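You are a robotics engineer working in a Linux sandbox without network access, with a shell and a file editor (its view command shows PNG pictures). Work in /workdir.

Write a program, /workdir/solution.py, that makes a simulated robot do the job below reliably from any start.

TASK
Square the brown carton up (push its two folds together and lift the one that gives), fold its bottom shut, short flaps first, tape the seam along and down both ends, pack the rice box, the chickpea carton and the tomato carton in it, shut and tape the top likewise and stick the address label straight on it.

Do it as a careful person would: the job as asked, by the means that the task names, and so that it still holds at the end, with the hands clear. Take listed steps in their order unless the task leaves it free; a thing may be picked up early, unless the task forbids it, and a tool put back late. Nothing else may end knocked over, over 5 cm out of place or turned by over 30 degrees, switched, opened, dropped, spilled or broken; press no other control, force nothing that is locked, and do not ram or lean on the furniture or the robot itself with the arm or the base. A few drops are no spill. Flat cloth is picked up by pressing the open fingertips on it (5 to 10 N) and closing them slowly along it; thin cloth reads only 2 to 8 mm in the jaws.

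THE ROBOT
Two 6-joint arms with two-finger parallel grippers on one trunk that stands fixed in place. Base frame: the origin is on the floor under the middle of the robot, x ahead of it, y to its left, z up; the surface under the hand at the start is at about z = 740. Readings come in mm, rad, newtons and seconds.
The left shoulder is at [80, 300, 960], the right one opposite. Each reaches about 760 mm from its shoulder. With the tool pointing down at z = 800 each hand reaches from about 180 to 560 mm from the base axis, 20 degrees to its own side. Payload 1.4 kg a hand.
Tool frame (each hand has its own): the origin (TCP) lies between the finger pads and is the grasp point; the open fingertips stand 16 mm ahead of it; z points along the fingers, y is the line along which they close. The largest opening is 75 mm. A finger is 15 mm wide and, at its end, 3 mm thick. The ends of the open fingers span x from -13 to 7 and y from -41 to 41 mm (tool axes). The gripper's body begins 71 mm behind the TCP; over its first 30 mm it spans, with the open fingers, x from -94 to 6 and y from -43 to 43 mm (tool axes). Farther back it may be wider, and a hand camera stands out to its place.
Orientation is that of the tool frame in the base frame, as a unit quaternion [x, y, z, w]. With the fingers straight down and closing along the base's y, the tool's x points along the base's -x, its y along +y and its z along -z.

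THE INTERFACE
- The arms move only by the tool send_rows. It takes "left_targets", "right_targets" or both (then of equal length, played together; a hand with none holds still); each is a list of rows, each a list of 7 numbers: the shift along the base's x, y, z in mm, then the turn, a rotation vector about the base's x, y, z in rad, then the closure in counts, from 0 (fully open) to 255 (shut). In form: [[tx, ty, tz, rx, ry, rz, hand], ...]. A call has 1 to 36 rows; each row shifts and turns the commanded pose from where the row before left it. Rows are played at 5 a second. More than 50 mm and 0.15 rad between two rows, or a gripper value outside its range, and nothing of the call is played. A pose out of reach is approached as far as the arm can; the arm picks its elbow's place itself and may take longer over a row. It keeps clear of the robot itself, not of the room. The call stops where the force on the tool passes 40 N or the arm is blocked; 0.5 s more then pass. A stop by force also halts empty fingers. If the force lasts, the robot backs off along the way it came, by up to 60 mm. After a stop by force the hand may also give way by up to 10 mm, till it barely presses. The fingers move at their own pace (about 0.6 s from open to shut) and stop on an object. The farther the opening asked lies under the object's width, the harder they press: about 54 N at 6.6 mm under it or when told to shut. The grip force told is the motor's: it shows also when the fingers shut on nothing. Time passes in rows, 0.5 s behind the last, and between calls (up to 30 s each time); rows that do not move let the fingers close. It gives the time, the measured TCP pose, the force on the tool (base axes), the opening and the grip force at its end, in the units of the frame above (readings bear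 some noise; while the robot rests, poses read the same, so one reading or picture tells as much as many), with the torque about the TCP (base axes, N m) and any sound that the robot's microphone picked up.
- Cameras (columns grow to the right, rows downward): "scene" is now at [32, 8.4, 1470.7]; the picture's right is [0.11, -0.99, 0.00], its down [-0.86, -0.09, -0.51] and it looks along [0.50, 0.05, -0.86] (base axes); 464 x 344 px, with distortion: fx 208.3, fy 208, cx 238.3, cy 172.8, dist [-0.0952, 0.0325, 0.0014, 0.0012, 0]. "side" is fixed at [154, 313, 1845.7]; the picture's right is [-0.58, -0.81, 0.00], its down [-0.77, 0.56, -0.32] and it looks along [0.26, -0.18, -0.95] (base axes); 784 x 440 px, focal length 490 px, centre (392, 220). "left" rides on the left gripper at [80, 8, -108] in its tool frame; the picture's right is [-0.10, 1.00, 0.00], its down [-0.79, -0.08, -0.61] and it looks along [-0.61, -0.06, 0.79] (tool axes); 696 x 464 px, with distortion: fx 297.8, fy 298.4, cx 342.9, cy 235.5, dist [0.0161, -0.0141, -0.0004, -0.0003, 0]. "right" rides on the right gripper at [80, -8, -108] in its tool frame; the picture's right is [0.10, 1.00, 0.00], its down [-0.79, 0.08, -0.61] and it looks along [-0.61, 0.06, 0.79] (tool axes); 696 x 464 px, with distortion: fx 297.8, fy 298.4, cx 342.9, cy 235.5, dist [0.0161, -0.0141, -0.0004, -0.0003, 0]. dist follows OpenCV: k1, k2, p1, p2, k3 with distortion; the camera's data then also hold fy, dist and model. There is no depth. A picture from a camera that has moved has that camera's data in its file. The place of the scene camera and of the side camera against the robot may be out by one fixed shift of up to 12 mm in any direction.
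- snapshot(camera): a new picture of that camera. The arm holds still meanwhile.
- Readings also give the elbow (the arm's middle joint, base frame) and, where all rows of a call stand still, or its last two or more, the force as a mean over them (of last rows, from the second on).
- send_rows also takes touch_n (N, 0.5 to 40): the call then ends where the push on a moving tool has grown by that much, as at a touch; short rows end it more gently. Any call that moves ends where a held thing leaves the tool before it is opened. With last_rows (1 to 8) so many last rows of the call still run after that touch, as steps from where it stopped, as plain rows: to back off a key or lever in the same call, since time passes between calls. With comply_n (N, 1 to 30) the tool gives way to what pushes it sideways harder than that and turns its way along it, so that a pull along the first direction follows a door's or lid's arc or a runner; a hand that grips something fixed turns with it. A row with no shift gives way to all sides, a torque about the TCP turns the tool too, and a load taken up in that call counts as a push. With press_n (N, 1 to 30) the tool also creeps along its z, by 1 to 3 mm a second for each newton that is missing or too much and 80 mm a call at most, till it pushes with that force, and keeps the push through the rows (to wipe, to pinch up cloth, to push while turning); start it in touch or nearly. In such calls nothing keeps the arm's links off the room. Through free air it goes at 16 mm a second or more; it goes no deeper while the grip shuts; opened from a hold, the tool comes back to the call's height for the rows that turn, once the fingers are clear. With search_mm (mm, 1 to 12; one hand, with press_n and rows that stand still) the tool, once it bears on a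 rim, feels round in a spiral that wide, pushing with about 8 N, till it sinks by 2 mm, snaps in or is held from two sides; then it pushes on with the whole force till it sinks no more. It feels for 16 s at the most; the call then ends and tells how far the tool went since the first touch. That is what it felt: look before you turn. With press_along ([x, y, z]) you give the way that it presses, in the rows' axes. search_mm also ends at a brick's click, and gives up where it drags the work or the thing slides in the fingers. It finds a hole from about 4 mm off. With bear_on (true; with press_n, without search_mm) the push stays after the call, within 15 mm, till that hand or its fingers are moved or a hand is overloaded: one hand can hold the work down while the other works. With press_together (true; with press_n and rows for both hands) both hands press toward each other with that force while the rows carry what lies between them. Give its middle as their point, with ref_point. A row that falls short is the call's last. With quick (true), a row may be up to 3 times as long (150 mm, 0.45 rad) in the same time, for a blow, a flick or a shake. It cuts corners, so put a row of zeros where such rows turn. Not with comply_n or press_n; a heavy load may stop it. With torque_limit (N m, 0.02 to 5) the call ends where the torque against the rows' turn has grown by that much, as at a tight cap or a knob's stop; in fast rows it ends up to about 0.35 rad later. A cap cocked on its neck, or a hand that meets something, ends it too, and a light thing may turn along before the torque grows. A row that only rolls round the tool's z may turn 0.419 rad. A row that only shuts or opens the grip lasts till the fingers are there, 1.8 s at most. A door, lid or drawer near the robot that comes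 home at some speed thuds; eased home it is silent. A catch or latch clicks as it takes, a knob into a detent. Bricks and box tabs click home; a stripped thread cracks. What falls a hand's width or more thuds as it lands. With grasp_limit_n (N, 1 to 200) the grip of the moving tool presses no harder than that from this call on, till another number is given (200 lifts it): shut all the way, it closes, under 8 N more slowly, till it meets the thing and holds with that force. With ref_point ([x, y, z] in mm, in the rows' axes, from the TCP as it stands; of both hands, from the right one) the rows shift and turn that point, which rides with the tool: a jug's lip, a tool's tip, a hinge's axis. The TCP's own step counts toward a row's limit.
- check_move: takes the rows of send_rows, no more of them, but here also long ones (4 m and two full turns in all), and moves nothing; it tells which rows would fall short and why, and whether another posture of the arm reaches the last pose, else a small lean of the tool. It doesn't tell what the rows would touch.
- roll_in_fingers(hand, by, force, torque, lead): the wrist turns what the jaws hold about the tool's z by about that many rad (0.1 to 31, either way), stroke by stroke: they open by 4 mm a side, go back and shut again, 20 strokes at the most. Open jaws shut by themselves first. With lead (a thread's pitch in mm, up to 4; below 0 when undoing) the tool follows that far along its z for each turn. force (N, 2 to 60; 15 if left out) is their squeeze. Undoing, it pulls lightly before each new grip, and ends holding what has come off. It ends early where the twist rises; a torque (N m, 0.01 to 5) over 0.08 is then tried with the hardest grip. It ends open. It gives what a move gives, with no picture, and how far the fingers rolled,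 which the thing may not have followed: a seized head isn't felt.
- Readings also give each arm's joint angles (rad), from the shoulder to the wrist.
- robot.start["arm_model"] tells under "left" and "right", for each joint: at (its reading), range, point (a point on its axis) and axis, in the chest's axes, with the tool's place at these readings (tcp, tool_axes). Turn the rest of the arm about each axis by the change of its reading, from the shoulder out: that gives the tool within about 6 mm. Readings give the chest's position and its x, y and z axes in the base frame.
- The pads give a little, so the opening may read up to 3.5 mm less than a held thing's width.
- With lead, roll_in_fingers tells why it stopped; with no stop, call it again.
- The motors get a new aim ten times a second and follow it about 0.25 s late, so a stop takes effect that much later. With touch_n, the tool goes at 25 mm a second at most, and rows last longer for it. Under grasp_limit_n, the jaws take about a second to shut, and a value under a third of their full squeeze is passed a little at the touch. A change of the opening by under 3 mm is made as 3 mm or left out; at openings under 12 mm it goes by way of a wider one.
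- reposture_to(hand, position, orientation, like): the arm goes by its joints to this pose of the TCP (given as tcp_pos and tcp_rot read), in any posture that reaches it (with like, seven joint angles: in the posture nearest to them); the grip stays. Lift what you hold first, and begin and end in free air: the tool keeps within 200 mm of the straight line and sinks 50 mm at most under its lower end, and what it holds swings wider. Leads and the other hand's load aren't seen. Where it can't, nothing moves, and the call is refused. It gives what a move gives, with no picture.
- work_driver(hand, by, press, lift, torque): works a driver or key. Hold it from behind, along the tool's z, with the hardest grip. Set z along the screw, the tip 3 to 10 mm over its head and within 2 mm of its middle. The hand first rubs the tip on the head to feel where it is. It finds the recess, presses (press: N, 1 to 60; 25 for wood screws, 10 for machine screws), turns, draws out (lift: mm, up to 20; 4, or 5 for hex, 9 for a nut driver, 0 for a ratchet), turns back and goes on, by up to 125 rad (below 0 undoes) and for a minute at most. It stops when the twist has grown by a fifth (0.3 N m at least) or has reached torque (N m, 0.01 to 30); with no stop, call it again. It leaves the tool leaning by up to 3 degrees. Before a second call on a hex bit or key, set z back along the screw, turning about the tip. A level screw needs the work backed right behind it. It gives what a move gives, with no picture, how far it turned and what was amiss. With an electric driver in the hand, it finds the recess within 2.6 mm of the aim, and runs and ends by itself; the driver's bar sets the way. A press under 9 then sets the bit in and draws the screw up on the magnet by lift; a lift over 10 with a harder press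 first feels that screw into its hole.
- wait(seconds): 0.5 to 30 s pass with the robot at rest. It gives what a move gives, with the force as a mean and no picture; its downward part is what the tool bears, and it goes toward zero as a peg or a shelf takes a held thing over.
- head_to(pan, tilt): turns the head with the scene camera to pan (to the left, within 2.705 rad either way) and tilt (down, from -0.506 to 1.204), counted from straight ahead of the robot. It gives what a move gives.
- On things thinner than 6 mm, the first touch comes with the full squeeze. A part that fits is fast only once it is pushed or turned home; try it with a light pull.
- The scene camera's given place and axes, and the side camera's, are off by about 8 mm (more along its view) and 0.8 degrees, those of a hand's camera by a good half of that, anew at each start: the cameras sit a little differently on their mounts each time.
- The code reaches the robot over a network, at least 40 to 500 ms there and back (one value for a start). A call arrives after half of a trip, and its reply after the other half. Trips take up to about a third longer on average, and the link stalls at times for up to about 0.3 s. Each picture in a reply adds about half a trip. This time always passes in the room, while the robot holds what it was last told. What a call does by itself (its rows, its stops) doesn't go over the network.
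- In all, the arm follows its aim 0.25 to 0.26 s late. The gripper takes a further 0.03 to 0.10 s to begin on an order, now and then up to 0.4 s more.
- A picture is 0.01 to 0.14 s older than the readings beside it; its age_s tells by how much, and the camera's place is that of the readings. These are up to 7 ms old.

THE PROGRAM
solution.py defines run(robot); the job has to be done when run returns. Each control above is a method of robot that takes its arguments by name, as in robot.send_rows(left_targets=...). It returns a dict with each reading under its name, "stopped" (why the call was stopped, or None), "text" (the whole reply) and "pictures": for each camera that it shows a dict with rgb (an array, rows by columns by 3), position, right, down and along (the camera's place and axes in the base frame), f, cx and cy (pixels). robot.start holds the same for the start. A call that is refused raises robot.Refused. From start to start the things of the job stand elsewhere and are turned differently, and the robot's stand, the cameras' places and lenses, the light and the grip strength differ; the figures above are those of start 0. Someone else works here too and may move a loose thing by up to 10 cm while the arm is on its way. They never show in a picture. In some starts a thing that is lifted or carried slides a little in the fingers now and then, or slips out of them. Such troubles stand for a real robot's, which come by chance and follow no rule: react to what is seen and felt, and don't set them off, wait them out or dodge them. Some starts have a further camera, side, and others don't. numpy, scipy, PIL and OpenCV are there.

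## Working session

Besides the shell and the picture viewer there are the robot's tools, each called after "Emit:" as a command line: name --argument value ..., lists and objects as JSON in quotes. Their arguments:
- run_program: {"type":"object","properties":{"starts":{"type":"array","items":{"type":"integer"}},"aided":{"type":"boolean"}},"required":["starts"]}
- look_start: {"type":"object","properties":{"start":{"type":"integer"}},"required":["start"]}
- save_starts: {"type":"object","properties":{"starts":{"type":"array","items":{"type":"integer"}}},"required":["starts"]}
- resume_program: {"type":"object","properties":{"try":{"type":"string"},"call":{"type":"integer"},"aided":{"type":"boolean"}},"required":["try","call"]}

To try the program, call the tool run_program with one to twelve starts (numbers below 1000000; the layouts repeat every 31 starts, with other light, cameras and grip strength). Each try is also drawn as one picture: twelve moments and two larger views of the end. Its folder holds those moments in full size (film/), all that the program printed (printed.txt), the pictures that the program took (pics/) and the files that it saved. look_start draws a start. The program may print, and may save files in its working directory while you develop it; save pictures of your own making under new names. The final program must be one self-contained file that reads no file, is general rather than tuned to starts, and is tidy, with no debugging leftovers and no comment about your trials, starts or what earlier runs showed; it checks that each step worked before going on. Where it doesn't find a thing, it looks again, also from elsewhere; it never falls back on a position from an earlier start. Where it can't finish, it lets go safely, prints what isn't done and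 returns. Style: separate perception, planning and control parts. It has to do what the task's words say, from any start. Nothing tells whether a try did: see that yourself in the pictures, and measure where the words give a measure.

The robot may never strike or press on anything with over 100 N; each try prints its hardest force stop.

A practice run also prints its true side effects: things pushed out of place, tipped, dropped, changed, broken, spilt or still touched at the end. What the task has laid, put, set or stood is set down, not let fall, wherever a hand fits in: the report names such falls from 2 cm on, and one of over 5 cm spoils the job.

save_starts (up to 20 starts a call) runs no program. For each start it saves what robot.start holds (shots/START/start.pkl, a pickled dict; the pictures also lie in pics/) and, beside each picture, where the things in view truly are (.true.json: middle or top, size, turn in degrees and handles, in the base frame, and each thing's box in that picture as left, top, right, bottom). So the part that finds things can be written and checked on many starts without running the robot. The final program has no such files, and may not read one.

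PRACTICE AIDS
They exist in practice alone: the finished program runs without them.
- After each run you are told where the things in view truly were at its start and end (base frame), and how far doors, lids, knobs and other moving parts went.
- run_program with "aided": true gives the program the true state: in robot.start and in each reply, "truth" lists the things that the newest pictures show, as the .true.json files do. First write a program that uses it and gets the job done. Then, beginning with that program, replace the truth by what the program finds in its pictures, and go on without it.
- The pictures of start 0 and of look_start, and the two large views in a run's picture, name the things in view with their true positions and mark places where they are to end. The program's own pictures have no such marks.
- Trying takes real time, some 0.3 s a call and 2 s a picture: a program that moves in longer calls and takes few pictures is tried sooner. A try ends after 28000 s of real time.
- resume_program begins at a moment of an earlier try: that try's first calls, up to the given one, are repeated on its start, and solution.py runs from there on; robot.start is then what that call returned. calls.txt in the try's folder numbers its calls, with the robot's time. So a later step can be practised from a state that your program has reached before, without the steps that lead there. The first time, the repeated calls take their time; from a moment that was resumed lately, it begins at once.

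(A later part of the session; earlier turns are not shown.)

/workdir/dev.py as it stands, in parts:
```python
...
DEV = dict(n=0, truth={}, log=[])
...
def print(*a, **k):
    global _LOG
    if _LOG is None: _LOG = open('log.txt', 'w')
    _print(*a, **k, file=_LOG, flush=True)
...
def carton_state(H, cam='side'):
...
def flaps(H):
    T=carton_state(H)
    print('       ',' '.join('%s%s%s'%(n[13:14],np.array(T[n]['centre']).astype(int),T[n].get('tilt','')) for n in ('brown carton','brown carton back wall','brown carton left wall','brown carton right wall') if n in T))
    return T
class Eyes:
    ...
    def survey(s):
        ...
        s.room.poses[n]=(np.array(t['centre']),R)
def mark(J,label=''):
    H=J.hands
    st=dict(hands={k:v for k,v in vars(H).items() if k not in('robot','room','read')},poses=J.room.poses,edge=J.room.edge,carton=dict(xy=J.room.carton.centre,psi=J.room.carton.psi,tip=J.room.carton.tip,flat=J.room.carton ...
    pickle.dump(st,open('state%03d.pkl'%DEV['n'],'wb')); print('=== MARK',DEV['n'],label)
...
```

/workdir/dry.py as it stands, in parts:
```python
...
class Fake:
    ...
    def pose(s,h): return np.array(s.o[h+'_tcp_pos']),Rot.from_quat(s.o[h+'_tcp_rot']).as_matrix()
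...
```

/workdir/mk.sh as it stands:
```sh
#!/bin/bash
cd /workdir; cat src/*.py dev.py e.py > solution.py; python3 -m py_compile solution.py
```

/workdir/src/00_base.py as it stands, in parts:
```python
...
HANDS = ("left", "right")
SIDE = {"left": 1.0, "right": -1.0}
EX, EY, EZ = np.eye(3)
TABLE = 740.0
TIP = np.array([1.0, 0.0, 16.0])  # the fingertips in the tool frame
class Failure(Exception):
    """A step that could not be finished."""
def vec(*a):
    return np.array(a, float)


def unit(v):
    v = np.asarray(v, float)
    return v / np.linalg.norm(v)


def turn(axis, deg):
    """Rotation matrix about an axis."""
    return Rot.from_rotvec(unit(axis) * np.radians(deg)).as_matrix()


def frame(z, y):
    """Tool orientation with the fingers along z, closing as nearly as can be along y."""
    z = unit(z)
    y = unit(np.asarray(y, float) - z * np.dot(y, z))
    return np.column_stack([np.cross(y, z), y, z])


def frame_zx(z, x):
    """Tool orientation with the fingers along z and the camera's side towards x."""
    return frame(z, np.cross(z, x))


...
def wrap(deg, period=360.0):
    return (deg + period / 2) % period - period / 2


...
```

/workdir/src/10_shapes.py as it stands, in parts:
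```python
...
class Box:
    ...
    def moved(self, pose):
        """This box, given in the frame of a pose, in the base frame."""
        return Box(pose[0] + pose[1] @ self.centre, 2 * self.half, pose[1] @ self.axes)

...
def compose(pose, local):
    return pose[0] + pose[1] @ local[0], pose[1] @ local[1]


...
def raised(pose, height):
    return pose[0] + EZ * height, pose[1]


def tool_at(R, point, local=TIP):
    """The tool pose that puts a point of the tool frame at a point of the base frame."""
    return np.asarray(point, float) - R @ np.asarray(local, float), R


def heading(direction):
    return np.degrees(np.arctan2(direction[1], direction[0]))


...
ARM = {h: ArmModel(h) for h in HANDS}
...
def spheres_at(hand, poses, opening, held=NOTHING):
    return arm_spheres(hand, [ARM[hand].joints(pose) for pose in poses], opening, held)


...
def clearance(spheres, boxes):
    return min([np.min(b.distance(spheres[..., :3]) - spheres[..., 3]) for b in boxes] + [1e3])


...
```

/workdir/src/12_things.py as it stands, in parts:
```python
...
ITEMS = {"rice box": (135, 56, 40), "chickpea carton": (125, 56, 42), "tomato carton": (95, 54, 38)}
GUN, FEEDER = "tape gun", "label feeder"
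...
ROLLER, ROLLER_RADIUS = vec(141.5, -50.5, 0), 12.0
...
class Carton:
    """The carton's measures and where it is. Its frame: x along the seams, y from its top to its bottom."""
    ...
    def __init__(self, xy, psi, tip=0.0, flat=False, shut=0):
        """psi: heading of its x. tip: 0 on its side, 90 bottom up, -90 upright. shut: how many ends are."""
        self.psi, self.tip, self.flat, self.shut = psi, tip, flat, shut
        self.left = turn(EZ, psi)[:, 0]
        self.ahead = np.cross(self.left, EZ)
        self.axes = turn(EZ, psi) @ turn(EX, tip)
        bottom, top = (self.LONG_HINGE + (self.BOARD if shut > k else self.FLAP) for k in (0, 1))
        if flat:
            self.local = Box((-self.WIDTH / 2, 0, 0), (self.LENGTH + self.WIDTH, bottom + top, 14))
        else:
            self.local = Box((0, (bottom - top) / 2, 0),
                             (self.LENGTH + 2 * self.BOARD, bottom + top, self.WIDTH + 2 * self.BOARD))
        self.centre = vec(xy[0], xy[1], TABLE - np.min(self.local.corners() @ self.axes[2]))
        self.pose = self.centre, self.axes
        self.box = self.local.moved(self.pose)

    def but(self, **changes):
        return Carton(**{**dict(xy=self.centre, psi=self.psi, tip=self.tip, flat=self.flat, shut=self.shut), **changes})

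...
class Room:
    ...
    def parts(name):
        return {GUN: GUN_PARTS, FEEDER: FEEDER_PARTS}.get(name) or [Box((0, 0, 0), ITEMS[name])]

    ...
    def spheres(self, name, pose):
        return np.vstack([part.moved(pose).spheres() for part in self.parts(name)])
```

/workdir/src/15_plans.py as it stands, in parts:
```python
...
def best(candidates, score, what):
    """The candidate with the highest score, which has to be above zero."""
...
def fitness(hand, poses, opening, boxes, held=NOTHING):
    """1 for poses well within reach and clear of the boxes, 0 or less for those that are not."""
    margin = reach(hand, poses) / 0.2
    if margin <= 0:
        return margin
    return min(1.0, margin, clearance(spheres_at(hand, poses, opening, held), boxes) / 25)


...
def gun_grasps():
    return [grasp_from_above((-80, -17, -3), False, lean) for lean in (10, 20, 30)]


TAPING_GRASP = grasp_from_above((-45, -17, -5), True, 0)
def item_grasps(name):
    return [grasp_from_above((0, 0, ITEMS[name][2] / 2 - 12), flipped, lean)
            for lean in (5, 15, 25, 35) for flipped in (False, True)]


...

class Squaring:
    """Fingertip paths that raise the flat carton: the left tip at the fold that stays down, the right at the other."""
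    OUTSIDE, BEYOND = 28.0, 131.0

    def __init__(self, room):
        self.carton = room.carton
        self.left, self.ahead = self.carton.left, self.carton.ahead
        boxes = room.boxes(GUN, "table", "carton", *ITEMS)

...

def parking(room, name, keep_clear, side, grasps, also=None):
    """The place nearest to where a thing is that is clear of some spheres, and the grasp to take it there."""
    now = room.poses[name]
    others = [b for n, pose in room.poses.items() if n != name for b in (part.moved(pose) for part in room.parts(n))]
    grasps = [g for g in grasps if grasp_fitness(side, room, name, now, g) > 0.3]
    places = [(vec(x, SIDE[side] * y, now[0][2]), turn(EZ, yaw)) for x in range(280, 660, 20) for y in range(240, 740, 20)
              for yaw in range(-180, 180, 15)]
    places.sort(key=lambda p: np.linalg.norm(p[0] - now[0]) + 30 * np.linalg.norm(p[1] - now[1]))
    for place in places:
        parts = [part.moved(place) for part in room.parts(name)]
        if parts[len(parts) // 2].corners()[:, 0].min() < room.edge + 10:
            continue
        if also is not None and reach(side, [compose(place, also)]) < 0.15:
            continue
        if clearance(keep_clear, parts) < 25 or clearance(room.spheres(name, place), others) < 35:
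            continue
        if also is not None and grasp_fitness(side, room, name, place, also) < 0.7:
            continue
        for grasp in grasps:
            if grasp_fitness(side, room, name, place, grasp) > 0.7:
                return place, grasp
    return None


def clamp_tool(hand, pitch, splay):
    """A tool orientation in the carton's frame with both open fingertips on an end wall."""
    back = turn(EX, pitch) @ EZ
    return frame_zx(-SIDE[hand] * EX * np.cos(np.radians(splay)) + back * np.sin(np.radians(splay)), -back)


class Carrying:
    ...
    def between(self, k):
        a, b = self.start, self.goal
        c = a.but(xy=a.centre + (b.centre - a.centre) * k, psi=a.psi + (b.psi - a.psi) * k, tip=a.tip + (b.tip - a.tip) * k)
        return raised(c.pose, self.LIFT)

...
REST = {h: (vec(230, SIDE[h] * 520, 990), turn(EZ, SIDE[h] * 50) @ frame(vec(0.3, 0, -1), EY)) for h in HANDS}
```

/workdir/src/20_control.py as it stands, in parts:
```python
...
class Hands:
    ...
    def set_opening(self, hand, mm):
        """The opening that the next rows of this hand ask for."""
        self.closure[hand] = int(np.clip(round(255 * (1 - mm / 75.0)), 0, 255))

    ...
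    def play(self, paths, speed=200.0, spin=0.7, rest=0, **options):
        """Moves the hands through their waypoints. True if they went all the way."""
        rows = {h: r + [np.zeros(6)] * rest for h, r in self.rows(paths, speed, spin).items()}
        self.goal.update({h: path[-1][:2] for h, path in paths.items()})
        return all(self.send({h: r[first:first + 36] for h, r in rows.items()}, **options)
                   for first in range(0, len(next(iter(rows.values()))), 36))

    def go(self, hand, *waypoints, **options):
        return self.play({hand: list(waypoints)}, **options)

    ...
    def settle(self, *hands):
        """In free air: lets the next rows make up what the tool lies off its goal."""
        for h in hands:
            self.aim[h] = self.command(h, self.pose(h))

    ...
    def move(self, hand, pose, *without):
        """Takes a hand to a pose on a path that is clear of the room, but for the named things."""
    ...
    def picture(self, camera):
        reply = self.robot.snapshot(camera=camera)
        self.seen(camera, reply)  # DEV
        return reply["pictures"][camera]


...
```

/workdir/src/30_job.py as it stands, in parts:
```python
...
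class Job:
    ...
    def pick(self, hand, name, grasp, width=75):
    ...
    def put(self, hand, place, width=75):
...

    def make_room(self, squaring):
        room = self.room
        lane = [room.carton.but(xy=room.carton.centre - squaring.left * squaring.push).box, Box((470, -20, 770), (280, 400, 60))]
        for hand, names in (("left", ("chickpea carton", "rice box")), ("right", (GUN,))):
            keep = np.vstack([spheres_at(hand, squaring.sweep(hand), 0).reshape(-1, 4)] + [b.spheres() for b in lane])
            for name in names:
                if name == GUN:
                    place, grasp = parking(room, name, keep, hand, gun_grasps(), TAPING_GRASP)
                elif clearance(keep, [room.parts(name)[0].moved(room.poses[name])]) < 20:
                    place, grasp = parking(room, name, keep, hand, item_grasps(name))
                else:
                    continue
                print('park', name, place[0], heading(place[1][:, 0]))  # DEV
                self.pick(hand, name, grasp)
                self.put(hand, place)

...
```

```bash
cd /workdir && python3 - <<'E'
import re
p='src/12_things.py'; s=open(p).read()
s=s.replace('''        self.box = self.local.moved(self.pose)
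''','''        self.box = self.local.moved(self.pose)
        self.rim = self.centre[2] + self.LONG_HINGE + self.BOARD  # the upper face when it stands shut
''')
open(p,'w').write(s)

p='src/15_plans.py'; s=open(p).read()
a=s.index('class Squaring:'); b=s.index('def parking(')
s=s[:a]+'''def between(start, goal, k):
    """The carton on its way from one rest to another."""
    return start.but(xy=start.centre + (goal.centre - start.centre) * k, psi=start.psi + (goal.psi - start.psi) * k,
                     tip=start.tip + (goal.tip - start.tip) * k)


def leaning(hand, point, lean):
    """A tool orientation that points down, leaning away from the arm's shoulder."""
    return turn(EZ, heading(point - ARM[hand].base)) @ turn(EY, -lean) @ frame(-EZ, EY)


class Dragging:
    """Two fingertips pressed on the flat carton slide it over the table."""

    def __init__(self, room, goal):
        self.way = [between(room.carton, goal, k) for k in np.linspace(0, 1, 6)]
        boxes, self.paths = room.boxes("table", "carton"), {}
        for hand, spots in (("left", (70, 95)), ("right", (-240, -265))):
            def path(choice):
                points = [c.point(choice[0], -choice[1], TABLE + 12) for c in self.way]
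                return [tool_at(leaning(hand, p, choice[2]), p) for p in points]

            self.paths[hand] = path(best(itertools.product(spots, (0, 20, 35), (5, 12, 20)), lambda c: fitness(
                hand, path(c) + [raised(path(c)[0], 50)], 0, boxes) - c[2] / 200, "reach the flat carton"))


class Squaring:
    """Fingertip paths that raise the flat carton: the left tip at the fold that stays down, the right at the other."""
    OUTSIDE, BEYOND = 28.0, 133.0

    def __init__(self, room, carton):
        self.carton = carton
        self.left, self.ahead = carton.left, carton.ahead
        boxes = room.boxes(GUN, "table", "carton", *ITEMS)

        def score(hand, **choice):
            vars(self).update(choice)
            return fitness(hand, self.sweep(hand), 0, boxes)

        self.lean = best((15, 20, 8), lambda c: score("left", lean=c), "reach the left fold")
        self.swing = best(range(0, 60, 5), lambda c: score("right", swing=c), "reach the right fold")

    def tool(self, hand, tilt):
        R = turn(self.ahead, -SIDE[hand] * tilt)
        R = R @ turn(self.left, -self.lean) if hand == "left" else turn(EZ, -self.swing) @ R
        return R @ frame(-EZ, self.left)

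    def spoke(self, angle):
        """The direction of the end walls when the carton is open by that angle."""
        return EZ * np.sin(np.radians(angle)) - self.left * np.cos(np.radians(angle))

    def fold(self, hand, angle):
        low = self.carton.point(Carton.LENGTH / 2, 0, TABLE)
        if hand == "left":
            return low
        return low - self.left * Carton.LENGTH + self.spoke(angle) * Carton.WIDTH + EZ * Carton.BOARD

    def at(self, hand, angle):
        tilts = (36, 36, 45, 45) if hand == "left" else (45, 55, 55, 45)
        return tool_at(self.tool(hand, np.interp(angle, (0, 30, 90, 120), tilts)), self.fold(hand, angle))

    def outside(self, hand):
        """Where a fingertip comes down to the table."""
        point = self.fold(hand, 0) + self.left * SIDE[hand] * self.OUTSIDE
        return tool_at(self.at(hand, 0)[1], vec(point[0], point[1], TABLE))

    def sweep(self, hand):
        return [raised(self.outside(hand), 60), self.outside(hand)] + \\
               [self.at(hand, a) for a in (0, 30, 60, 90) + (() if hand == "left" else (self.BEYOND,))]


'''+s[b:]
a=s.index('def clamp_tool('); b=s.index('REST = ')
s=s[:a]+'''class Tipping:
    """The open carton is clamped between the open fingertips of both hands, which keeps it square, and stood bottom up."""
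    OPENING, SPLAY, OUTSIDE, LIFT = 50.0, 16.0, 26.0, 14.0

    def __init__(self, room, goal):
        self.start, self.goal = room.carton, goal
        self.way = [raised(between(self.start, goal, k).pose, self.LIFT) for k in np.linspace(0, 1, 19)]
        boxes, self.tools = room.boxes("carton", "table", *ITEMS), {}

        def score(hand, choice):
            pitch, bulge, self.offset = choice
            back = turn(EX, pitch) @ EZ
            self.tools[hand] = frame_zx(-SIDE[hand] * EX + back * np.tan(np.radians(self.SPLAY)), back * bulge)
            return fitness(hand, self.sweep(hand), self.OPENING, boxes) - self.offset / 400

        choice = best(itertools.product(range(85, 125, 5), (-1, 1), (0, 20, 40)), lambda c: score("left", c), "clamp the carton")
        for hand in HANDS:
            score(hand, choice)

    def at(self, hand, pose, outside=0.0):
        point = EX * SIDE[hand] * (Carton.LENGTH / 2 + Carton.BOARD + outside) + EZ * self.offset
        return compose(pose, tool_at(self.tools[hand], point))

    def sweep(self, hand):
        return [self.at(hand, pose) for pose in self.way[::3]] + \\
               [self.at(hand, end.pose, self.OUTSIDE) for end in (self.start, self.goal)]


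def along_seam(hand, carton, tilt, lean):
    """A tool that comes from its own end of the carton, tilted from upright, with the camera outward."""
    outward = carton.left * SIDE[hand]
    return turn(carton.left, -lean) @ frame_zx(-EZ - outward * np.tan(np.radians(tilt)), outward)


def short_flap_path(hand, carton, end):
    """A closed fingertip folds a short flap in, up to the end angle."""
    outward, poses = carton.left * SIDE[hand], []
    hinge = carton.point(SIDE[hand] * Carton.LENGTH / 2, 0, carton.rim - 2 * Carton.BOARD)
    for angle in np.linspace(-22, end, 12):
        point = hinge + 62 * (EZ * np.cos(np.radians(angle)) - outward * np.sin(np.radians(angle)))
        poses.append(tool_at(along_seam(hand, carton, np.interp(angle, (40, 100, 145), (60, 40, 22)), 10), point))
    return poses


def long_flap_path(hand, carton, away, lean):
    """A closed fingertip folds the far (away = 1) or the near (away = -1) long flap shut."""
    outward, poses = carton.ahead * away, []
    hinge = carton.point(SIDE[hand] * 32, away * Carton.WIDTH / 2, carton.rim - Carton.BOARD)
    for angle in np.linspace(-28, 90, 9):
        point = hinge + 58 * (EZ * np.cos(np.radians(angle)) - outward * np.sin(np.radians(angle)))
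        poses.append(tool_at(along_seam(hand, carton, 55, lean), point))
    return poses


class Shifting:
    """The braced carton is held between the two closed fingertips, which roll to turn it over."""
    OUTSIDE = 28.0

    def __init__(self, room, goal):
        self.start, self.goal = room.carton, goal
        self.high = 0.0

    def at(self, hand, k, lift=0.0, outside=0.0):
        c = between(self.start, self.goal, k)
        point = c.point(SIDE[hand] * (Carton.LENGTH / 2 + Carton.BOARD + outside), 0, c.centre[2] + lift + 10)
        R = turn(c.left, -30) @ frame(-EZ - c.left * SIDE[hand] * np.tan(np.radians(50)), c.left)
        return tool_at(R, point)


def gun_at(carton, along, height, nose):
    """The gun's pose with its roller over the seam; nose is the angle by which it points back from straight down."""
    u = -EZ * np.cos(np.radians(nose)) - carton.left * np.sin(np.radians(nose))
    R = np.column_stack([u, np.cross(-carton.ahead, u), -carton.ahead])
    return tool_at(R, carton.point(along, 0, carton.rim + height), ROLLER)


'''+s[b:]
open(p,'w').write(s)

p='src/30_job.py'; s=open(p).read()
a=s.index('    def make_room(')
s=s[:a]+'''    def make_room(self, place):
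        room = self.room
        squaring = Squaring(room, place)
        was, room.carton = room.carton, place.but(flat=False)
        tipping = Tipping(room, place.but(flat=False, tip=90))
        room.carton = was
        lane = [between(was, place, k).box for k in (0, 0.5, 1)]
        for hand, names in (("left", ("chickpea carton", "rice box")), ("right", ("tomato carton", GUN))):
            keep = np.vstack([spheres_at(hand, squaring.sweep(hand) + tipping.sweep(hand), 30).reshape(-1, 4)] + [b.spheres() for b in lane])
            for name in names:
                if name == GUN:
                    spot = parking(room, name, keep, hand, gun_grasps(), TAPING_GRASP)
                elif clearance(keep, [room.parts(name)[0].moved(room.poses[name])]) < 15:
                    spot = parking(room, name, keep, hand, item_grasps(name))
                else:
                    continue
                print('park', name, spot[0][0], heading(spot[0][1][:, 0]))  # DEV
                self.pick(hand, name, spot[1])
                self.put(hand, spot[0])

    # ---- the carton

    def touch_down(self, hand, pose):
        """Brings a fingertip down on what lies at that pose; gives how much higher its readings are there."""
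        H = self.hands
        H.go(hand, raised(pose, 20), speed=120, rest=1)
        H.settle(hand)
        H.go(hand, raised(pose, -22), touch_n=4)
        return H.pose(hand)[0][2] - pose[0][2]

    def drag(self, goal):
        H = self.hands
        plan = Dragging(self.room, goal)
        for h in HANDS:
            H.set_opening(h, 0)
            H.move(h, raised(plan.paths[h][0], 50))
        level = {h: self.touch_down(h, plan.paths[h][0]) for h in HANDS}
        print('   level', level)  # DEV
        H.play({h: [raised(pose, level[h]) + ([(-EZ * 6, TIP)],) for pose in plan.paths[h]] for h in HANDS}, speed=60, rest=1)
        H.play({h: [raised(plan.paths[h][-1], 60)] for h in HANDS}, speed=120)
        H.settle(*HANDS)
        self.room.carton = goal

    def square(self, spacer=5.0):
        H, plan = self.hands, Squaring(self.room, self.room.carton)
        left = plan.left
        for h in HANDS:
            H.set_opening(h, 0 if h == "left" else spacer)
            H.move(h, raised(plan.outside(h), 60))
        self.touch_down("left", plan.outside("left"))
        level = self.touch_down("right", plan.outside("right"))
        H.go("right", raised(plan.outside("right"), level + 2.5))
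        H.shift("right", left * (2 * plan.OUTSIDE + 30), touch_n=4)
        drift = {h: H.tip(h) - plan.fold(h, 0) for h in HANDS}
        print('   drift', drift, level, 'span', np.linalg.norm(H.tip('left') - H.tip('right')))  # DEV

        def step(angle, force, down=1.5):
            line = unit(plan.fold("left", angle) - plan.fold("right", angle))
            pushes = {"left": -line * vec(1, 1, 0) * force - EZ * down, "right": line * force}
            return {h: (plan.at(h, angle)[0] + drift[h] - EZ * (min(angle, 6) if h == "right" else 0),
                        plan.at(h, angle)[1], [(pushes[h], TIP)]) for h in HANDS}

        def run(*steps, **options):
            H.play({h: [s[h] for s in steps] for h in HANDS}, **options)
            span = np.linalg.norm(H.tip("left") - H.tip("right"))
            print('   span %.1f' % span, H.tip('left') - compose(H.goal['left'], (TIP, np.eye(3)))[0], H.tip('right') - compose(H.goal['right'], (TIP, np.eye(3)))[0])  # DEV
            return span

        for angle, force in ((3, 6), (8, 10), (13, 14), (18, 19)):
            run(step(angle, force), speed=40, rest=1)
        lw = carton_state(H).get('brown carton left wall', {}).get('now', 0)  # DEV
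        if lw < 6 and 'dry' not in os.getcwd(): raise Failure('flat')  # DEV
        run(step(20, 6), step(30, 5), step(45, 5), speed=70)
        run(*[step(a, 4) for a in (60, 75, 90)], speed=70)
        if carton_state(H).get('brown carton left wall', {}).get('now', 90) < 60 and 'dry' not in os.getcwd(): raise Failure('fell')  # DEV

        def arc(angle, force, back=0.0):
            p, R = plan.at("right", angle)
            return p + drift["right"] + plan.spoke(angle) * back, R, [(-(plan.spoke(angle) + EZ) / 2 * force, TIP)]

        H.go("right", arc(90, 7), speed=30)
        carton_state(H)  # DEV
        H.go("left", raised(H.pose("left"), 8), (H.pose("left")[0] + left * 40 + EZ * 60, H.pose("left")[1]), speed=120)
        self.room.carton = self.room.carton.but(xy=self.room.carton.centre + drift["left"], flat=False)
        H.move("left", REST["left"])
        carton_state(H)  # DEV
        H.go("right", arc(100, 7), arc(110, 6), arc(120, 5), arc(plan.BEYOND, 4), speed=60, rest=2)
        carton_state(H)  # DEV
        H.go("right", arc(120, 4), arc(110, 4), arc(100, 3), arc(97, 0, 15), speed=60)
        H.shift("right", EZ * 30 - left * 60, speed=100)
        H.settle("right")
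        carton_state(H)  # DEV

    def tip_up(self, goal, force=10.0):
        H = self.hands
        plan = Tipping(self.room, goal)
        start = plan.start.pose
        for h in HANDS:
            H.set_opening(h, plan.OPENING)
            H.move(h, plan.at(h, start, plan.OUTSIDE + 12))
        H.play({h: [plan.at(h, start, 12)] for h in HANDS}, speed=60)
        H.play({h: [plan.at(h, start, -20)] for h in HANDS}, touch_n=5)
        gap = (np.linalg.norm(H.tip("left") - H.tip("right")) - Carton.LENGTH) / 2 - Carton.BOARD
        flaps(H); print('   gap', gap)  # DEV

        def held(poses):
            return {h: [plan.at(h, pose, gap) + ([(-SIDE[h] * force * pose[1][:, 0], TIP)],) for pose in poses] for h in HANDS}

        H.play(held([start]), speed=15)
        H.play(held([raised(start, 6)] + plan.way + [raised(goal.pose, 6)]), speed=70, spin=0.45)
        flaps(H)  # DEV
        H.play(held([raised(goal.pose, -3)]), speed=20, rest=1)
        flaps(H)  # DEV
        H.play({h: [plan.at(h, goal.pose, 4), plan.at(h, goal.pose, plan.OUTSIDE + 12)] for h in HANDS}, speed=40)
        H.settle(*HANDS)
        self.room.carton = goal
        flaps(H)  # DEV

    def both(self, paths, **options):
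        """Takes the closed fingertips to the start of their paths and along them."""
        H = self.hands
        for h in HANDS:
            H.set_opening(h, 0)
            H.move(h, paths[h][0])
        H.play(paths, **options)

    def fold_short(self, end):
        H, c = self.hands, self.room.carton
        paths = {h: short_flap_path(h, c, end) for h in HANDS}
        self.both(paths, speed=80, rest=2)
        flaps(H)  # DEV
        H.play({h: paths[h][-3:3:-2] + [raised(paths[h][2], 50)] for h in HANDS}, speed=120)
        flaps(H)  # DEV

    def fold_long(self):
        H, c = self.hands, self.room.carton
        paths = {"left": long_flap_path("left", c, -1, 20), "right": long_flap_path("right", c, 1, 25)}
        self.both(paths, speed=70, rest=2)
        flaps(H)  # DEV
        H.play({h: [raised(paths[h][-1], 90)] for h in HANDS}, speed=120)
        flaps(H)  # DEV

    def shift(self, goal, force=8.0):
        H, plan = self.hands, Shifting(self.room, goal)
        self.both({h: [plan.at(h, 0, 0, plan.OUTSIDE + 12), plan.at(h, 0, 0, 12)] for h in HANDS}, speed=60)
        H.play({h: [plan.at(h, 0, 0, -20)] for h in HANDS}, touch_n=4)
        gap = (np.linalg.norm(H.tip("left") - H.tip("right")) - Carton.LENGTH) / 2 - Carton.BOARD
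        flaps(H); print('   gap', gap)  # DEV
        steps = [(0, 0), (0, 0), (0, 15), (0.5, 15), (1, 15), (1, -2)]
        H.play({h: [plan.at(h, k, lift, gap) + ([(-SIDE[h] * force * between(plan.start, goal, k).left, TIP)],)
                    for k, lift in steps] for h in HANDS}, speed=50, rest=1)
        flaps(H)  # DEV
        H.play({h: [plan.at(h, 1, 0, 4), plan.at(h, 1, 0, plan.OUTSIDE + 12)] for h in HANDS}, speed=40)
        H.settle(*HANDS)
        self.room.carton = goal
        flaps(H)  # DEV
'''
open(p,'w').write(s)

p='dev.py'; s=open(p).read()
s=s.replace("def mark(J,label=''):","""def _find_carton(s):
    if 'dry' in os.getcwd(): return
    T=carton_state(s.H); c=s.room.carton; A=DEV['truth']
    if c.flat:
        t=T.get('brown carton')
        if t: c=c.but(xy=t['centre'],psi=t['yaw']+180)
    else:
        P=[[np.array(T[n]['centre']) for n in pair] for pair in (('brown carton left wall','brown carton right wall'),('brown carton','brown carton back wall')) if all(n in T for n in pair)]
        if P: c=c.but(xy=(P[0][0]+P[0][1])/2)
        if 'brown carton' in T: c=c.but(psi=90+wrap(T['brown carton']['yaw']+90,180))
    print('   carton',c.centre,c.psi,'was',s.room.carton.centre,s.room.carton.psi); s.room.carton=c
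Eyes.find_carton=_find_carton
def mark(J,label=''):""")
open(p,'w').write(s)
E
cat > e.py <<'E'
def exp(robot):
    J=Job(robot); H=J.hands; room=J.room
    J.eyes.survey()
    x0=float(np.clip(room.edge+150,440,480)); print('edge',room.edge,x0)
    place=Carton((x0,0),90,flat=True)
    J.make_room(place); mark(J,'room')
    J.drag(place); J.eyes.find_carton(); mark(J,'dragged')
    J.square(); J.eyes.find_carton(); mark(J,'squared')
    J.tip_up(Carton((x0,0),90,tip=90)); J.eyes.find_carton(); mark(J,'tipped')
    J.fold_short(145); J.eyes.find_carton(); mark(J,'short')
    J.shift(Carton((x0,-70),104,tip=90)); J.eyes.find_carton(); mark(J,'shifted')
    J.fold_long(); J.eyes.find_carton(); mark(J,'long')
    H.picture('scene')
E
./mk.sh; for i in 20 0 7; do python3 dry.py $i; done
```

```text
edge 271.01428209754926 440.0
    best reach the left fold 1.0 15
    best reach the right fold 1.0 0
    best clamp the carton 0.79 (115, -1, 0)
park chickpea carton [540. 360. 761.] 135.0
park tape gun [ 460. -580.  769.] 29.999999999999996
=== MARK 20 room
    best reach the flat carton 0.97 (70, 35, 5)
    best reach the flat carton 0.97 (-240, 20, 5)
   level {'left': np.float64(-11.992389396183512), 'right': np.float64(-11.992389396183512)}
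=== MARK 28 dragged
    best reach the left fold 1.0 15
    best reach the right fold 1.0 0
   drift {'left': array([ 0. , 28. ,  1.3]), 'right': array([ 0. , 58. ,  2.4])} 3.4142135623731065 span 380.027785874453
   span 358.6 [ -3.2 -10.6   5.8] [-1.1 10.9  8.4]
   span 344.0 [ -4.8 -18.6  11.4] [-1.5 16.6 13.3]
   span 330.4 [ -6.7 -26.2  17.3] [-1.6 21.2 17.4]
   span 314.3 [ -9.2 -35.3  24.9] [-1.6 25.9 21.7]
   span 339.2 [-2.9 -7.5  3.9] [-0.1  4.5  2.3]
   span 263.4 [-2.5 -3.5  1.4] [ 0.3  1.1 -2.2]
=== MARK 54 squared
    best clamp the carton 0.61 (110, 1, 0)
   gap -20.0
=== MARK 66 tipped
=== MARK 72 short
   gap -20.0
=== MARK 81 shifted
=== MARK 87 long
27 {'left table': (-5, 0), 'right table': (-4, 1)}
55 {'left REACH': ((-0.01), 31, [0.18, 0.7, 2.45, -0.75, 0.13, 2.06], [435.0, 205.0, 830.0])}
57 {'right REACH': ((-0.01), 2, [0.1, 0.86, 2.51, -1.54, 2.77, -1.48], [435.0, -123.0, 830.0])}
58 {'right REACH': ((-0.06), 0, [0.21, 0.88, 2.49, -1.6, 2.66, -1.42], [435.0, -91.0, 830.0])}
60 {'right REACH': ((-0.07), 4, [0.22, 0.88, 2.49, -1.6, 2.72, -1.42], [425.0, -82.0, 833.0])}
61 {'right REACH': ((-0.05), 0, [0.22, 0.85, 2.5, -1.58, 2.73, -1.42], [423.0, -81.0, 840.0])}
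calls 88 t 147.00000000000003
edge 272.48510297187875 440.0
    best reach the left fold 1.0 15
    best reach the right fold 1.0 0
    best clamp the carton 0.64 (110, 1, 20)
park tomato carton [ 380. -400.  759.] 105.00000000000001
park tape gun [ 460. -560.  769.] 29.999999999999996
=== MARK 20 room
    best reach the flat carton 0.97 (70, 0, 5)
    best reach the flat carton 0.97 (-240, 0, 5)
   level {'left': np.float64(-11.992389396183512), 'right': np.float64(-11.992389396183512)}
=== MARK 28 dragged
    best reach the left fold 1.0 15
    best reach the right fold 1.0 0
   drift {'left': array([ 0. , 28. ,  1.3]), 'right': array([ 0. , 58. ,  2.4])} 3.4142135623731065 span 380.027785874453
   span 358.6 [ -3.2 -10.6   5.8] [-1.1 10.9  8.4]
   span 344.0 [ -4.8 -18.6  11.4] [-1.5 16.6 13.3]
   span 330.4 [ -6.7 -26.2  17.3] [-1.6 21.2 17.4]
   span 314.3 [ -9.2 -35.3  24.9] [-1.6 25.9 21.7]
   span 339.2 [-2.9 -7.5  3.9] [-0.1  4.5  2.3]
   span 263.4 [-2.5 -3.5  1.4] [ 0.3  1.1 -2.2]
=== MARK 54 squared
    best clamp the carton 0.47 (105, 1, 40)
   gap -20.0
=== MARK 66 tipped
=== MARK 72 short
   gap -20.0
=== MARK 81 shifted
=== MARK 87 long
27 {'left table': (-4, 16), 'right table': (-3, 16)}
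57 {'right REACH': ((0.01), 2, [0.1, 0.72, 2.56, -1.52, 2.76, -1.5], [435.0, -123.0, 870.0])}
58 {'right REACH': ((-0.02), 0, [0.21, 0.74, 2.54, -1.56, 2.66, -1.45], [435.0, -91.0, 870.0])}
60 {'right REACH': ((-0.03), 3, [0.22, 0.74, 2.54, -1.56, 2.7, -1.46], [427.0, -84.0, 872.0])}
61 {'right REACH': ((-0.0), 0, [0.22, 0.71, 2.55, -1.54, 2.73, -1.45], [423.0, -81.0, 879.0])}
calls 88 t 150.40000000000003
edge 295.30564916397776 445.30564916397776
    best reach the left fold 0.92 20
    best reach the right fold 1.0 0
    best clamp the carton 0.61 (110, -1, 0)
park chickpea carton [520. 400. 761.] 15.000000000000002
park tape gun [ 460. -560.  769.] 29.999999999999996
=== MARK 20 room
    best reach the flat carton 0.97 (70, 0, 5)
    best reach the flat carton 0.97 (-240, 20, 5)
   level {'left': np.float64(-11.992389396183512), 'right': np.float64(-11.992389396183512)}
=== MARK 28 dragged
    best reach the left fold 0.92 20
    best reach the right fold 1.0 0
   drift {'left': array([ 0. , 28. ,  1.4]), 'right': array([ 0. , 58. ,  2.4])} 3.414213562372993 span 380.02727496920556
   span 358.3 [ -4.3 -10.8   5.5] [-1.1 10.9  8.3]
   span 343.6 [ -6.4 -18.9  11.1] [-1.5 16.7 13.3]
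   span 329.9 [ -8.7 -26.7  16.8] [-1.6 21.3 17.4]
   span 313.7 [-11.9 -35.8  24.3] [-1.6 26.1 21.7]
   span 339.0 [-3.9 -7.6  3.6] [-0.1  4.5  2.2]
   span 263.4 [-3.3 -3.7  1.2] [ 0.2  1.2 -2.2]
=== MARK 54 squared
    best clamp the carton 0.62 (110, 1, 0)
   gap -20.0
=== MARK 66 tipped
=== MARK 72 short
   gap -20.0
=== MARK 81 shifted
=== MARK 87 long
27 {'left table': (-4, 12), 'right table': (-5, 0)}
55 {'left REACH': ((0.01), 31, [0.17, 0.71, 2.43, -0.76, 0.13, 2.05], [440.0, 205.0, 830.0])}
57 {'right REACH': ((0.01), 2, [0.1, 0.86, 2.49, -1.52, 2.77, -1.48], [440.0, -123.0, 830.0])}
58 {'right REACH': ((-0.04), 0, [0.2, 0.88, 2.47, -1.57, 2.67, -1.42], [440.0, -91.0, 830.0])}
60 {'right REACH': ((-0.05), 5, [0.22, 0.88, 2.47, -1.58, 2.73, -1.42], [428.0, -80.0, 834.0])}
61 {'right REACH': ((-0.03), 0, [0.22, 0.85, 2.48, -1.56, 2.73, -1.42], [428.0, -80.0, 840.0])}
calls 88 t 148.20000000000007
```

```bash
cd /workdir && sed -i 's/x0=float(np.clip(room.edge+150,440,480))/x0=472.0/' e.py && ./mk.sh && python3 dry.py 20 | tail -8; python3 dry.py 0 | tail -8
```

```text
27 {'left table': (-5, 0), 'right table': (-4, 1)}
57 {'right REACH': ((0.0), 2, [0.09, 0.93, 2.38, -1.53, 2.77, -1.5], [467.0, -123.0, 830.0])}
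58 {'right REACH': ((-0.03), 0, [0.19, 0.94, 2.36, -1.57, 2.68, -1.46], [467.0, -91.0, 830.0])}
60 {'right REACH': ((-0.04), 5, [0.2, 0.94, 2.36, -1.57, 2.75, -1.46], [454.0, -80.0, 833.0])}
61 {'right REACH': ((-0.02), 0, [0.2, 0.91, 2.37, -1.55, 2.75, -1.46], [454.0, -80.0, 839.0])}
83 {'right REACH': ((0.02), 16, [0.18, 0.99, 0.53, 1.27, 2.55, -1.67], [588.0, -87.0, 986.0])}
84 {'right REACH': ((0.02), 0, [0.18, 0.99, 0.53, 1.27, 2.55, -1.67], [588.0, -87.0, 986.0])}
calls 88 t 144.60000000000002
=== MARK 74 short
   gap -20.0
=== MARK 83 shifted
=== MARK 89 long
27 {'left table': (-5, 19), 'right table': (-4, 11)}
85 {'right REACH': ((0.02), 16, [0.18, 0.99, 0.53, 1.27, 2.55, -1.67], [588.0, -87.0, 986.0])}
86 {'right REACH': ((0.02), 0, [0.18, 0.99, 0.53, 1.27, 2.55, -1.67], [588.0, -87.0, 986.0])}
calls 90 t 157.8
```

Emit:
run_program --starts '[20,0,7]' --aided true

```text
start 20: the program ran to its end; ended at 188 s after 105 calls; force stops 0; side effects: none; picture: runs/031_start20/film.png
truly, at the start (base frame, mm): brown carton middle [498.0, -26.0, 742.0], turned -85.0 degrees; rice box middle [381.0, 338.0, 760.0], turned 3.0 degrees; brown carton inside top [454.0, -30.0, 828.0], turned -85.0 degrees; chickpea carton middle [424.0, 209.0, 761.0], turned 163.0 degrees; tomato carton middle [335.0, -531.0, 759.0], turned 114.0 degrees; address label middle [658.0, 221.0, 815.0], turned -88.0 degrees; brown carton back bottom flap middle [419.0, -203.0, 752.0], turned to 0.0 degrees (shut 90.0, open 0.0); brown carton front bottom flap middle [405.0, -34.0, 742.0], turned to 0.0 degrees (shut 90.0, open 0.0); brown carton left bottom flap middle [406.0, 2.0, 749.0], turned to 0.0 degrees (shut 90.0, open 0.0); brown carton back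 wall middle [512.0, -195.0, 752.0], turned to 178.0 degrees (shut 90.0, open 0.0); brown carton left wall middle [496.0, 9.0, 749.0], turned to 2.0 degrees (shut 90.0, open 0.0); brown carton left top flap middle [585.0, 16.0, 749.0], turned to 0.0 degrees (shut 90.0, open 0.0); brown carton back top flap middle [606.0, -188.0, 752.0], turned to 0.0 degrees (shut 90.0, open 0.0); label feeder middle [684.0, 222.0, 777.0], turned -88.0 degrees; brown carton front top flap middle [592.0, -19.0, 742.0], turned to 0.0 degrees (shut 90.0, open 0.0); red tape gun middle [556.0, -405.0, 769.0], turned 7.0 degrees
truly, at the end (base frame, mm): brown carton middle [491.0, 50.0, 742.0], turned -91.0 degrees; rice box middle [381.0, 338.0, 760.0], turned 3.0 degrees; brown carton inside top [447.0, 50.0, 828.0], turned -91.0 degrees; chickpea carton middle [538.0, 338.0, 761.0], turned 136.0 degrees; tomato carton middle [335.0, -531.0, 759.0], turned 114.0 degrees; address label middle [658.0, 221.0, 815.0], turned -88.0 degrees; brown carton back wall middle [490.0, -73.0, 863.0], turned to 136.4 degrees (shut 90.0, open 0.0); brown carton back top flap middle [584.0, -74.0, 863.0], turned to -0.9 degrees (shut 90.0, open 0.0); brown carton back bottom flap middle [396.0, -72.0, 863.0], turned to 0.0 degrees (shut 90.0, open 0.0); brown carton left wall middle [492.0, 109.0, 804.0], turned to 43.6 degrees (shut 90.0, open 0.0); brown carton left bottom flap middle [402.0, 110.0, 804.0], turned to 0.0 degrees (shut 90.0, open 0.0); brown carton right bottom flap middle [400.0, -132.0, 801.0], turned to 0.0 degrees (shut 90.0, open 0.0); brown carton left top flap middle [582.0, 108.0, 803.0], turned to 1.2 degrees (shut 90.0, open 0.0); brown carton front bottom flap middle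 [398.0, 51.0, 743.0], turned to 1.1 degrees (shut 90.0, open 0.0); brown carton front top flap middle [585.0, 49.0, 742.0], turned to 0.4 degrees (shut 90.0, open 0.0); label feeder middle [684.0, 222.0, 777.0], turned -88.0 degrees
truly, parts that move: brown carton back bottom flap turns from 90 (shut) to 0 (open) degrees: 0 at the start, 0 to 0 on the way, 0 at the end; brown carton front bottom flap turns from 90 (shut) to 0 (open) degrees: 0 at the start, 0 to 1.1 on the way, 1.1 at the end; brown carton left bottom flap turns from 90 (shut) to 0 (open) degrees: 0 at the start, 0 to 0 on the way, 0 at the end; brown carton back wall turns from 90 (shut) to 0 (open) degrees: 178 at the start, 45 to 178 on the way, 136.4 at the end; brown carton left wall turns from 90 (shut) to 0 (open) degrees: 2 at the start, 2 to 135 on the way, 43.6 at the end; brown carton left top flap turns from 90 (shut) to 0 (open) degrees: 0 at the start, 0 to 5.3 on the way, 1.2 at the end; brown carton back top flap turns from 90 (shut) to 0 (open) degrees: 0 at the start, -2.4 to 0 on the way, -0.9 at the end; brown carton front top flap turns from 90 (shut) to 0 (open) degrees: 0 at the start, 0 to 0.4 on the way, 0.4 at the end

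start 0: the program ran to its end; ended at 189 s after 105 calls; force stops 0; side effects: none; picture: runs/031_start0/film.png
truly, at the start (base frame, mm): brown carton middle [349.0, 141.0, 742.0], turned -77.0 degrees; rice box middle [352.0, 550.0, 760.0], turned -122.0 degrees; brown carton inside top [306.0, 131.0, 828.0], turned -77.0 degrees; chickpea carton middle [375.0, 377.0, 761.0], turned -141.0 degrees; tomato carton middle [418.0, -387.0, 759.0], turned 99.0 degrees; address label middle [545.0, 368.0, 815.0], turned -123.0 degrees; brown carton back bottom flap middle [295.0, -46.0, 752.0], turned to 0.0 degrees (shut 90.0, open 0.0); brown carton back wall middle [386.0, -25.0, 752.0], turned to 178.0 degrees (shut 90.0, open 0.0); brown carton front bottom flap middle [258.0, 120.0, 742.0], turned to 0.0 degrees (shut 90.0, open 0.0); brown carton left bottom flap middle [254.0, 155.0, 749.0], turned to 0.0 degrees (shut 90.0, open 0.0); brown carton left wall middle [342.0, 175.0, 749.0], turned to 2.0 degrees (shut 90.0, open 0.0); brown carton back top flap middle [478.0, -5.0, 752.0], turned to 0.0 degrees (shut 90.0, open 0.0); brown carton left top flap middle [429.0, 194.0, 749.0], turned to 0.0 degrees (shut 90.0, open 0.0); brown carton front top flap middle [441.0, 161.0, 742.0], turned to 0.0 degrees (shut 90.0, open 0.0); red tape gun middle [491.0, -219.0, 769.0], turned 7.0 degrees; label feeder middle [566.0, 353.0, 777.0], turned -123.0 degrees
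truly, at the end (base frame, mm): brown carton middle [452.0, 70.0, 742.0], turned -83.0 degrees; rice box middle [352.0, 550.0, 760.0], turned -122.0 degrees; brown carton inside top [408.0, 65.0, 828.0], turned -83.0 degrees; chickpea carton middle [375.0, 377.0, 761.0], turned -141.0 degrees; tomato carton middle [399.0, -380.0, 759.0], turned 107.0 degrees; address label middle [545.0, 368.0, 815.0], turned -123.0 degrees; brown carton back wall middle [468.0, -60.0, 854.0], turned to 140.4 degrees (shut 90.0, open 0.0); brown carton back top flap middle [561.0, -49.0, 854.0], turned to 0.0 degrees (shut 90.0, open 0.0); brown carton back bottom flap middle [375.0, -71.0, 854.0], turned to 0.0 degrees (shut 90.0, open 0.0); brown carton left wall middle [446.0, 125.0, 799.0], turned to 39.6 degrees (shut 90.0, open 0.0); brown carton left bottom flap middle [356.0, 114.0, 798.0], turned to 1.6 degrees (shut 90.0, open 0.0); brown carton right bottom flap middle [385.0, -126.0, 796.0], turned to -0.0 degrees (shut 90.0, open 0.0); brown carton left top flap middle [535.0, 136.0, 799.0], turned to 0.0 degrees (shut 90.0, open 0.0); brown carton front bottom flap middle [359.0, 59.0, 742.0], turned to 0.2 degrees (shut 90.0, open 0.0); brown carton front top flap middle [545.0, 81.0, 742.0], turned to 0.1 degrees (shut 90.0, open 0.0); leaflet middle [796.0, 22.0, 873.0], turned -88.0 degrees
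truly, parts that move: brown carton back bottom flap turns from 90 (shut) to 0 (open) degrees: 0 at the start, 0 to 0 on the way, 0 at the end; brown carton back wall turns from 90 (shut) to 0 (open) degrees: 178 at the start, 46.1 to 178 on the way, 140.4 at the end; brown carton front bottom flap turns from 90 (shut) to 0 (open) degrees: 0 at the start, 0 to 0.2 on the way, 0.2 at the end; brown carton left bottom flap turns from 90 (shut) to 0 (open) degrees: 0 at the start, 0 to 1.6 on the way, 1.6 at the end; brown carton left wall turns from 90 (shut) to 0 (open) degrees: 2 at the start, 2 to 133.9 on the way, 39.6 at the end; brown carton back top flap turns from 90 (shut) to 0 (open) degrees: 0 at the start, 0 to 0 on the way, 0 at the end; brown carton left top flap turns from 90 (shut) to 0 (open) degrees: 0 at the start, 0 to 0 on the way, 0 at the end; brown carton front top flap turns from 90 (shut) to 0 (open) degrees: 0 at the start, 0 to 0.1 on the way, 0.1 at the end

start 7: the program ran to its end; ended at 11 s after 9 calls; force stops 0; side effects: none; picture: runs/031_start7/film.png
truly, at the start (base frame, mm): brown carton middle [425.0, 41.0, 742.0], turned -62.0 degrees; rice box middle [390.0, 379.0, 760.0], turned 98.0 degrees; brown carton inside top [386.0, 20.0, 828.0], turned -62.0 degrees; chickpea carton middle [382.0, 233.0, 761.0], turned 11.0 degrees; tomato carton middle [361.0, -480.0, 759.0], turned -93.0 degrees; address label middle [583.0, 266.0, 815.0], turned -81.0 degrees; brown carton back bottom flap middle [421.0, -153.0, 752.0], turned to 0.0 degrees (shut 90.0, open 0.0); brown carton front bottom flap middle [342.0, -2.0, 742.0], turned to 0.0 degrees (shut 90.0, open 0.0); brown carton left bottom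 flap middle [329.0, 30.0, 749.0], turned to 0.0 degrees (shut 90.0, open 0.0); brown carton left wall middle [409.0, 72.0, 749.0], turned to 2.0 degrees (shut 90.0, open 0.0); brown carton back wall middle [504.0, -109.0, 752.0], turned to 178.0 degrees (shut 90.0, open 0.0); brown carton left top flap middle [488.0, 114.0, 749.0], turned to 0.0 degrees (shut 90.0, open 0.0); brown carton front top flap middle [508.0, 85.0, 742.0], turned to 0.0 degrees (shut 90.0, open 0.0); brown carton back top flap middle [587.0, -66.0, 752.0], turned to 0.0 degrees (shut 90.0, open 0.0); red tape gun middle [543.0, -302.0, 769.0], turned -1.0 degrees; label feeder middle [609.0, 270.0, 777.0], turned -81.0 degrees
truly, at the end (base frame, mm): brown carton middle [425.0, 41.0, 742.0], turned -62.0 degrees; rice box middle [390.0, 379.0, 760.0], turned 98.0 degrees; brown carton inside top [386.0, 20.0, 828.0], turned -62.0 degrees; chickpea carton middle [382.0, 233.0, 761.0], turned 11.0 degrees; tomato carton middle [361.0, -480.0, 759.0], turned -93.0 degrees; address label middle [583.0, 266.0, 815.0], turned -81.0 degrees
truly, parts that move: brown carton back bottom flap turns from 90 (shut) to 0 (open) degrees: 0 at the start, 0 to 0 on the way, 0 at the end; brown carton front bottom flap turns from 90 (shut) to 0 (open) degrees: 0 at the start, 0 to 0 on the way, 0 at the end; brown carton left bottom flap turns from 90 (shut) to 0 (open) degrees: 0 at the start, 0 to 0 on the way, 0 at the end; brown carton left wall turns from 90 (shut) to 0 (open) degrees: 2 at the start, 2 to 2 on the way, 2 at the end; brown carton back wall turns from 90 (shut) to 0 (open) degrees: 178 at the start, 178 to 178 on the way, 178 at the end; brown carton left top flap turns from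 90 (shut) to 0 (open) degrees: 0 at the start, 0 to 0 on the way, 0 at the end; brown carton front top flap turns from 90 (shut) to 0 (open) degrees: 0 at the start, 0 to 0 on the way, 0 at the end; brown carton back top flap turns from 90 (shut) to 0 (open) degrees: 0 at the start, 0 to 0 on the way, 0 at the end
```

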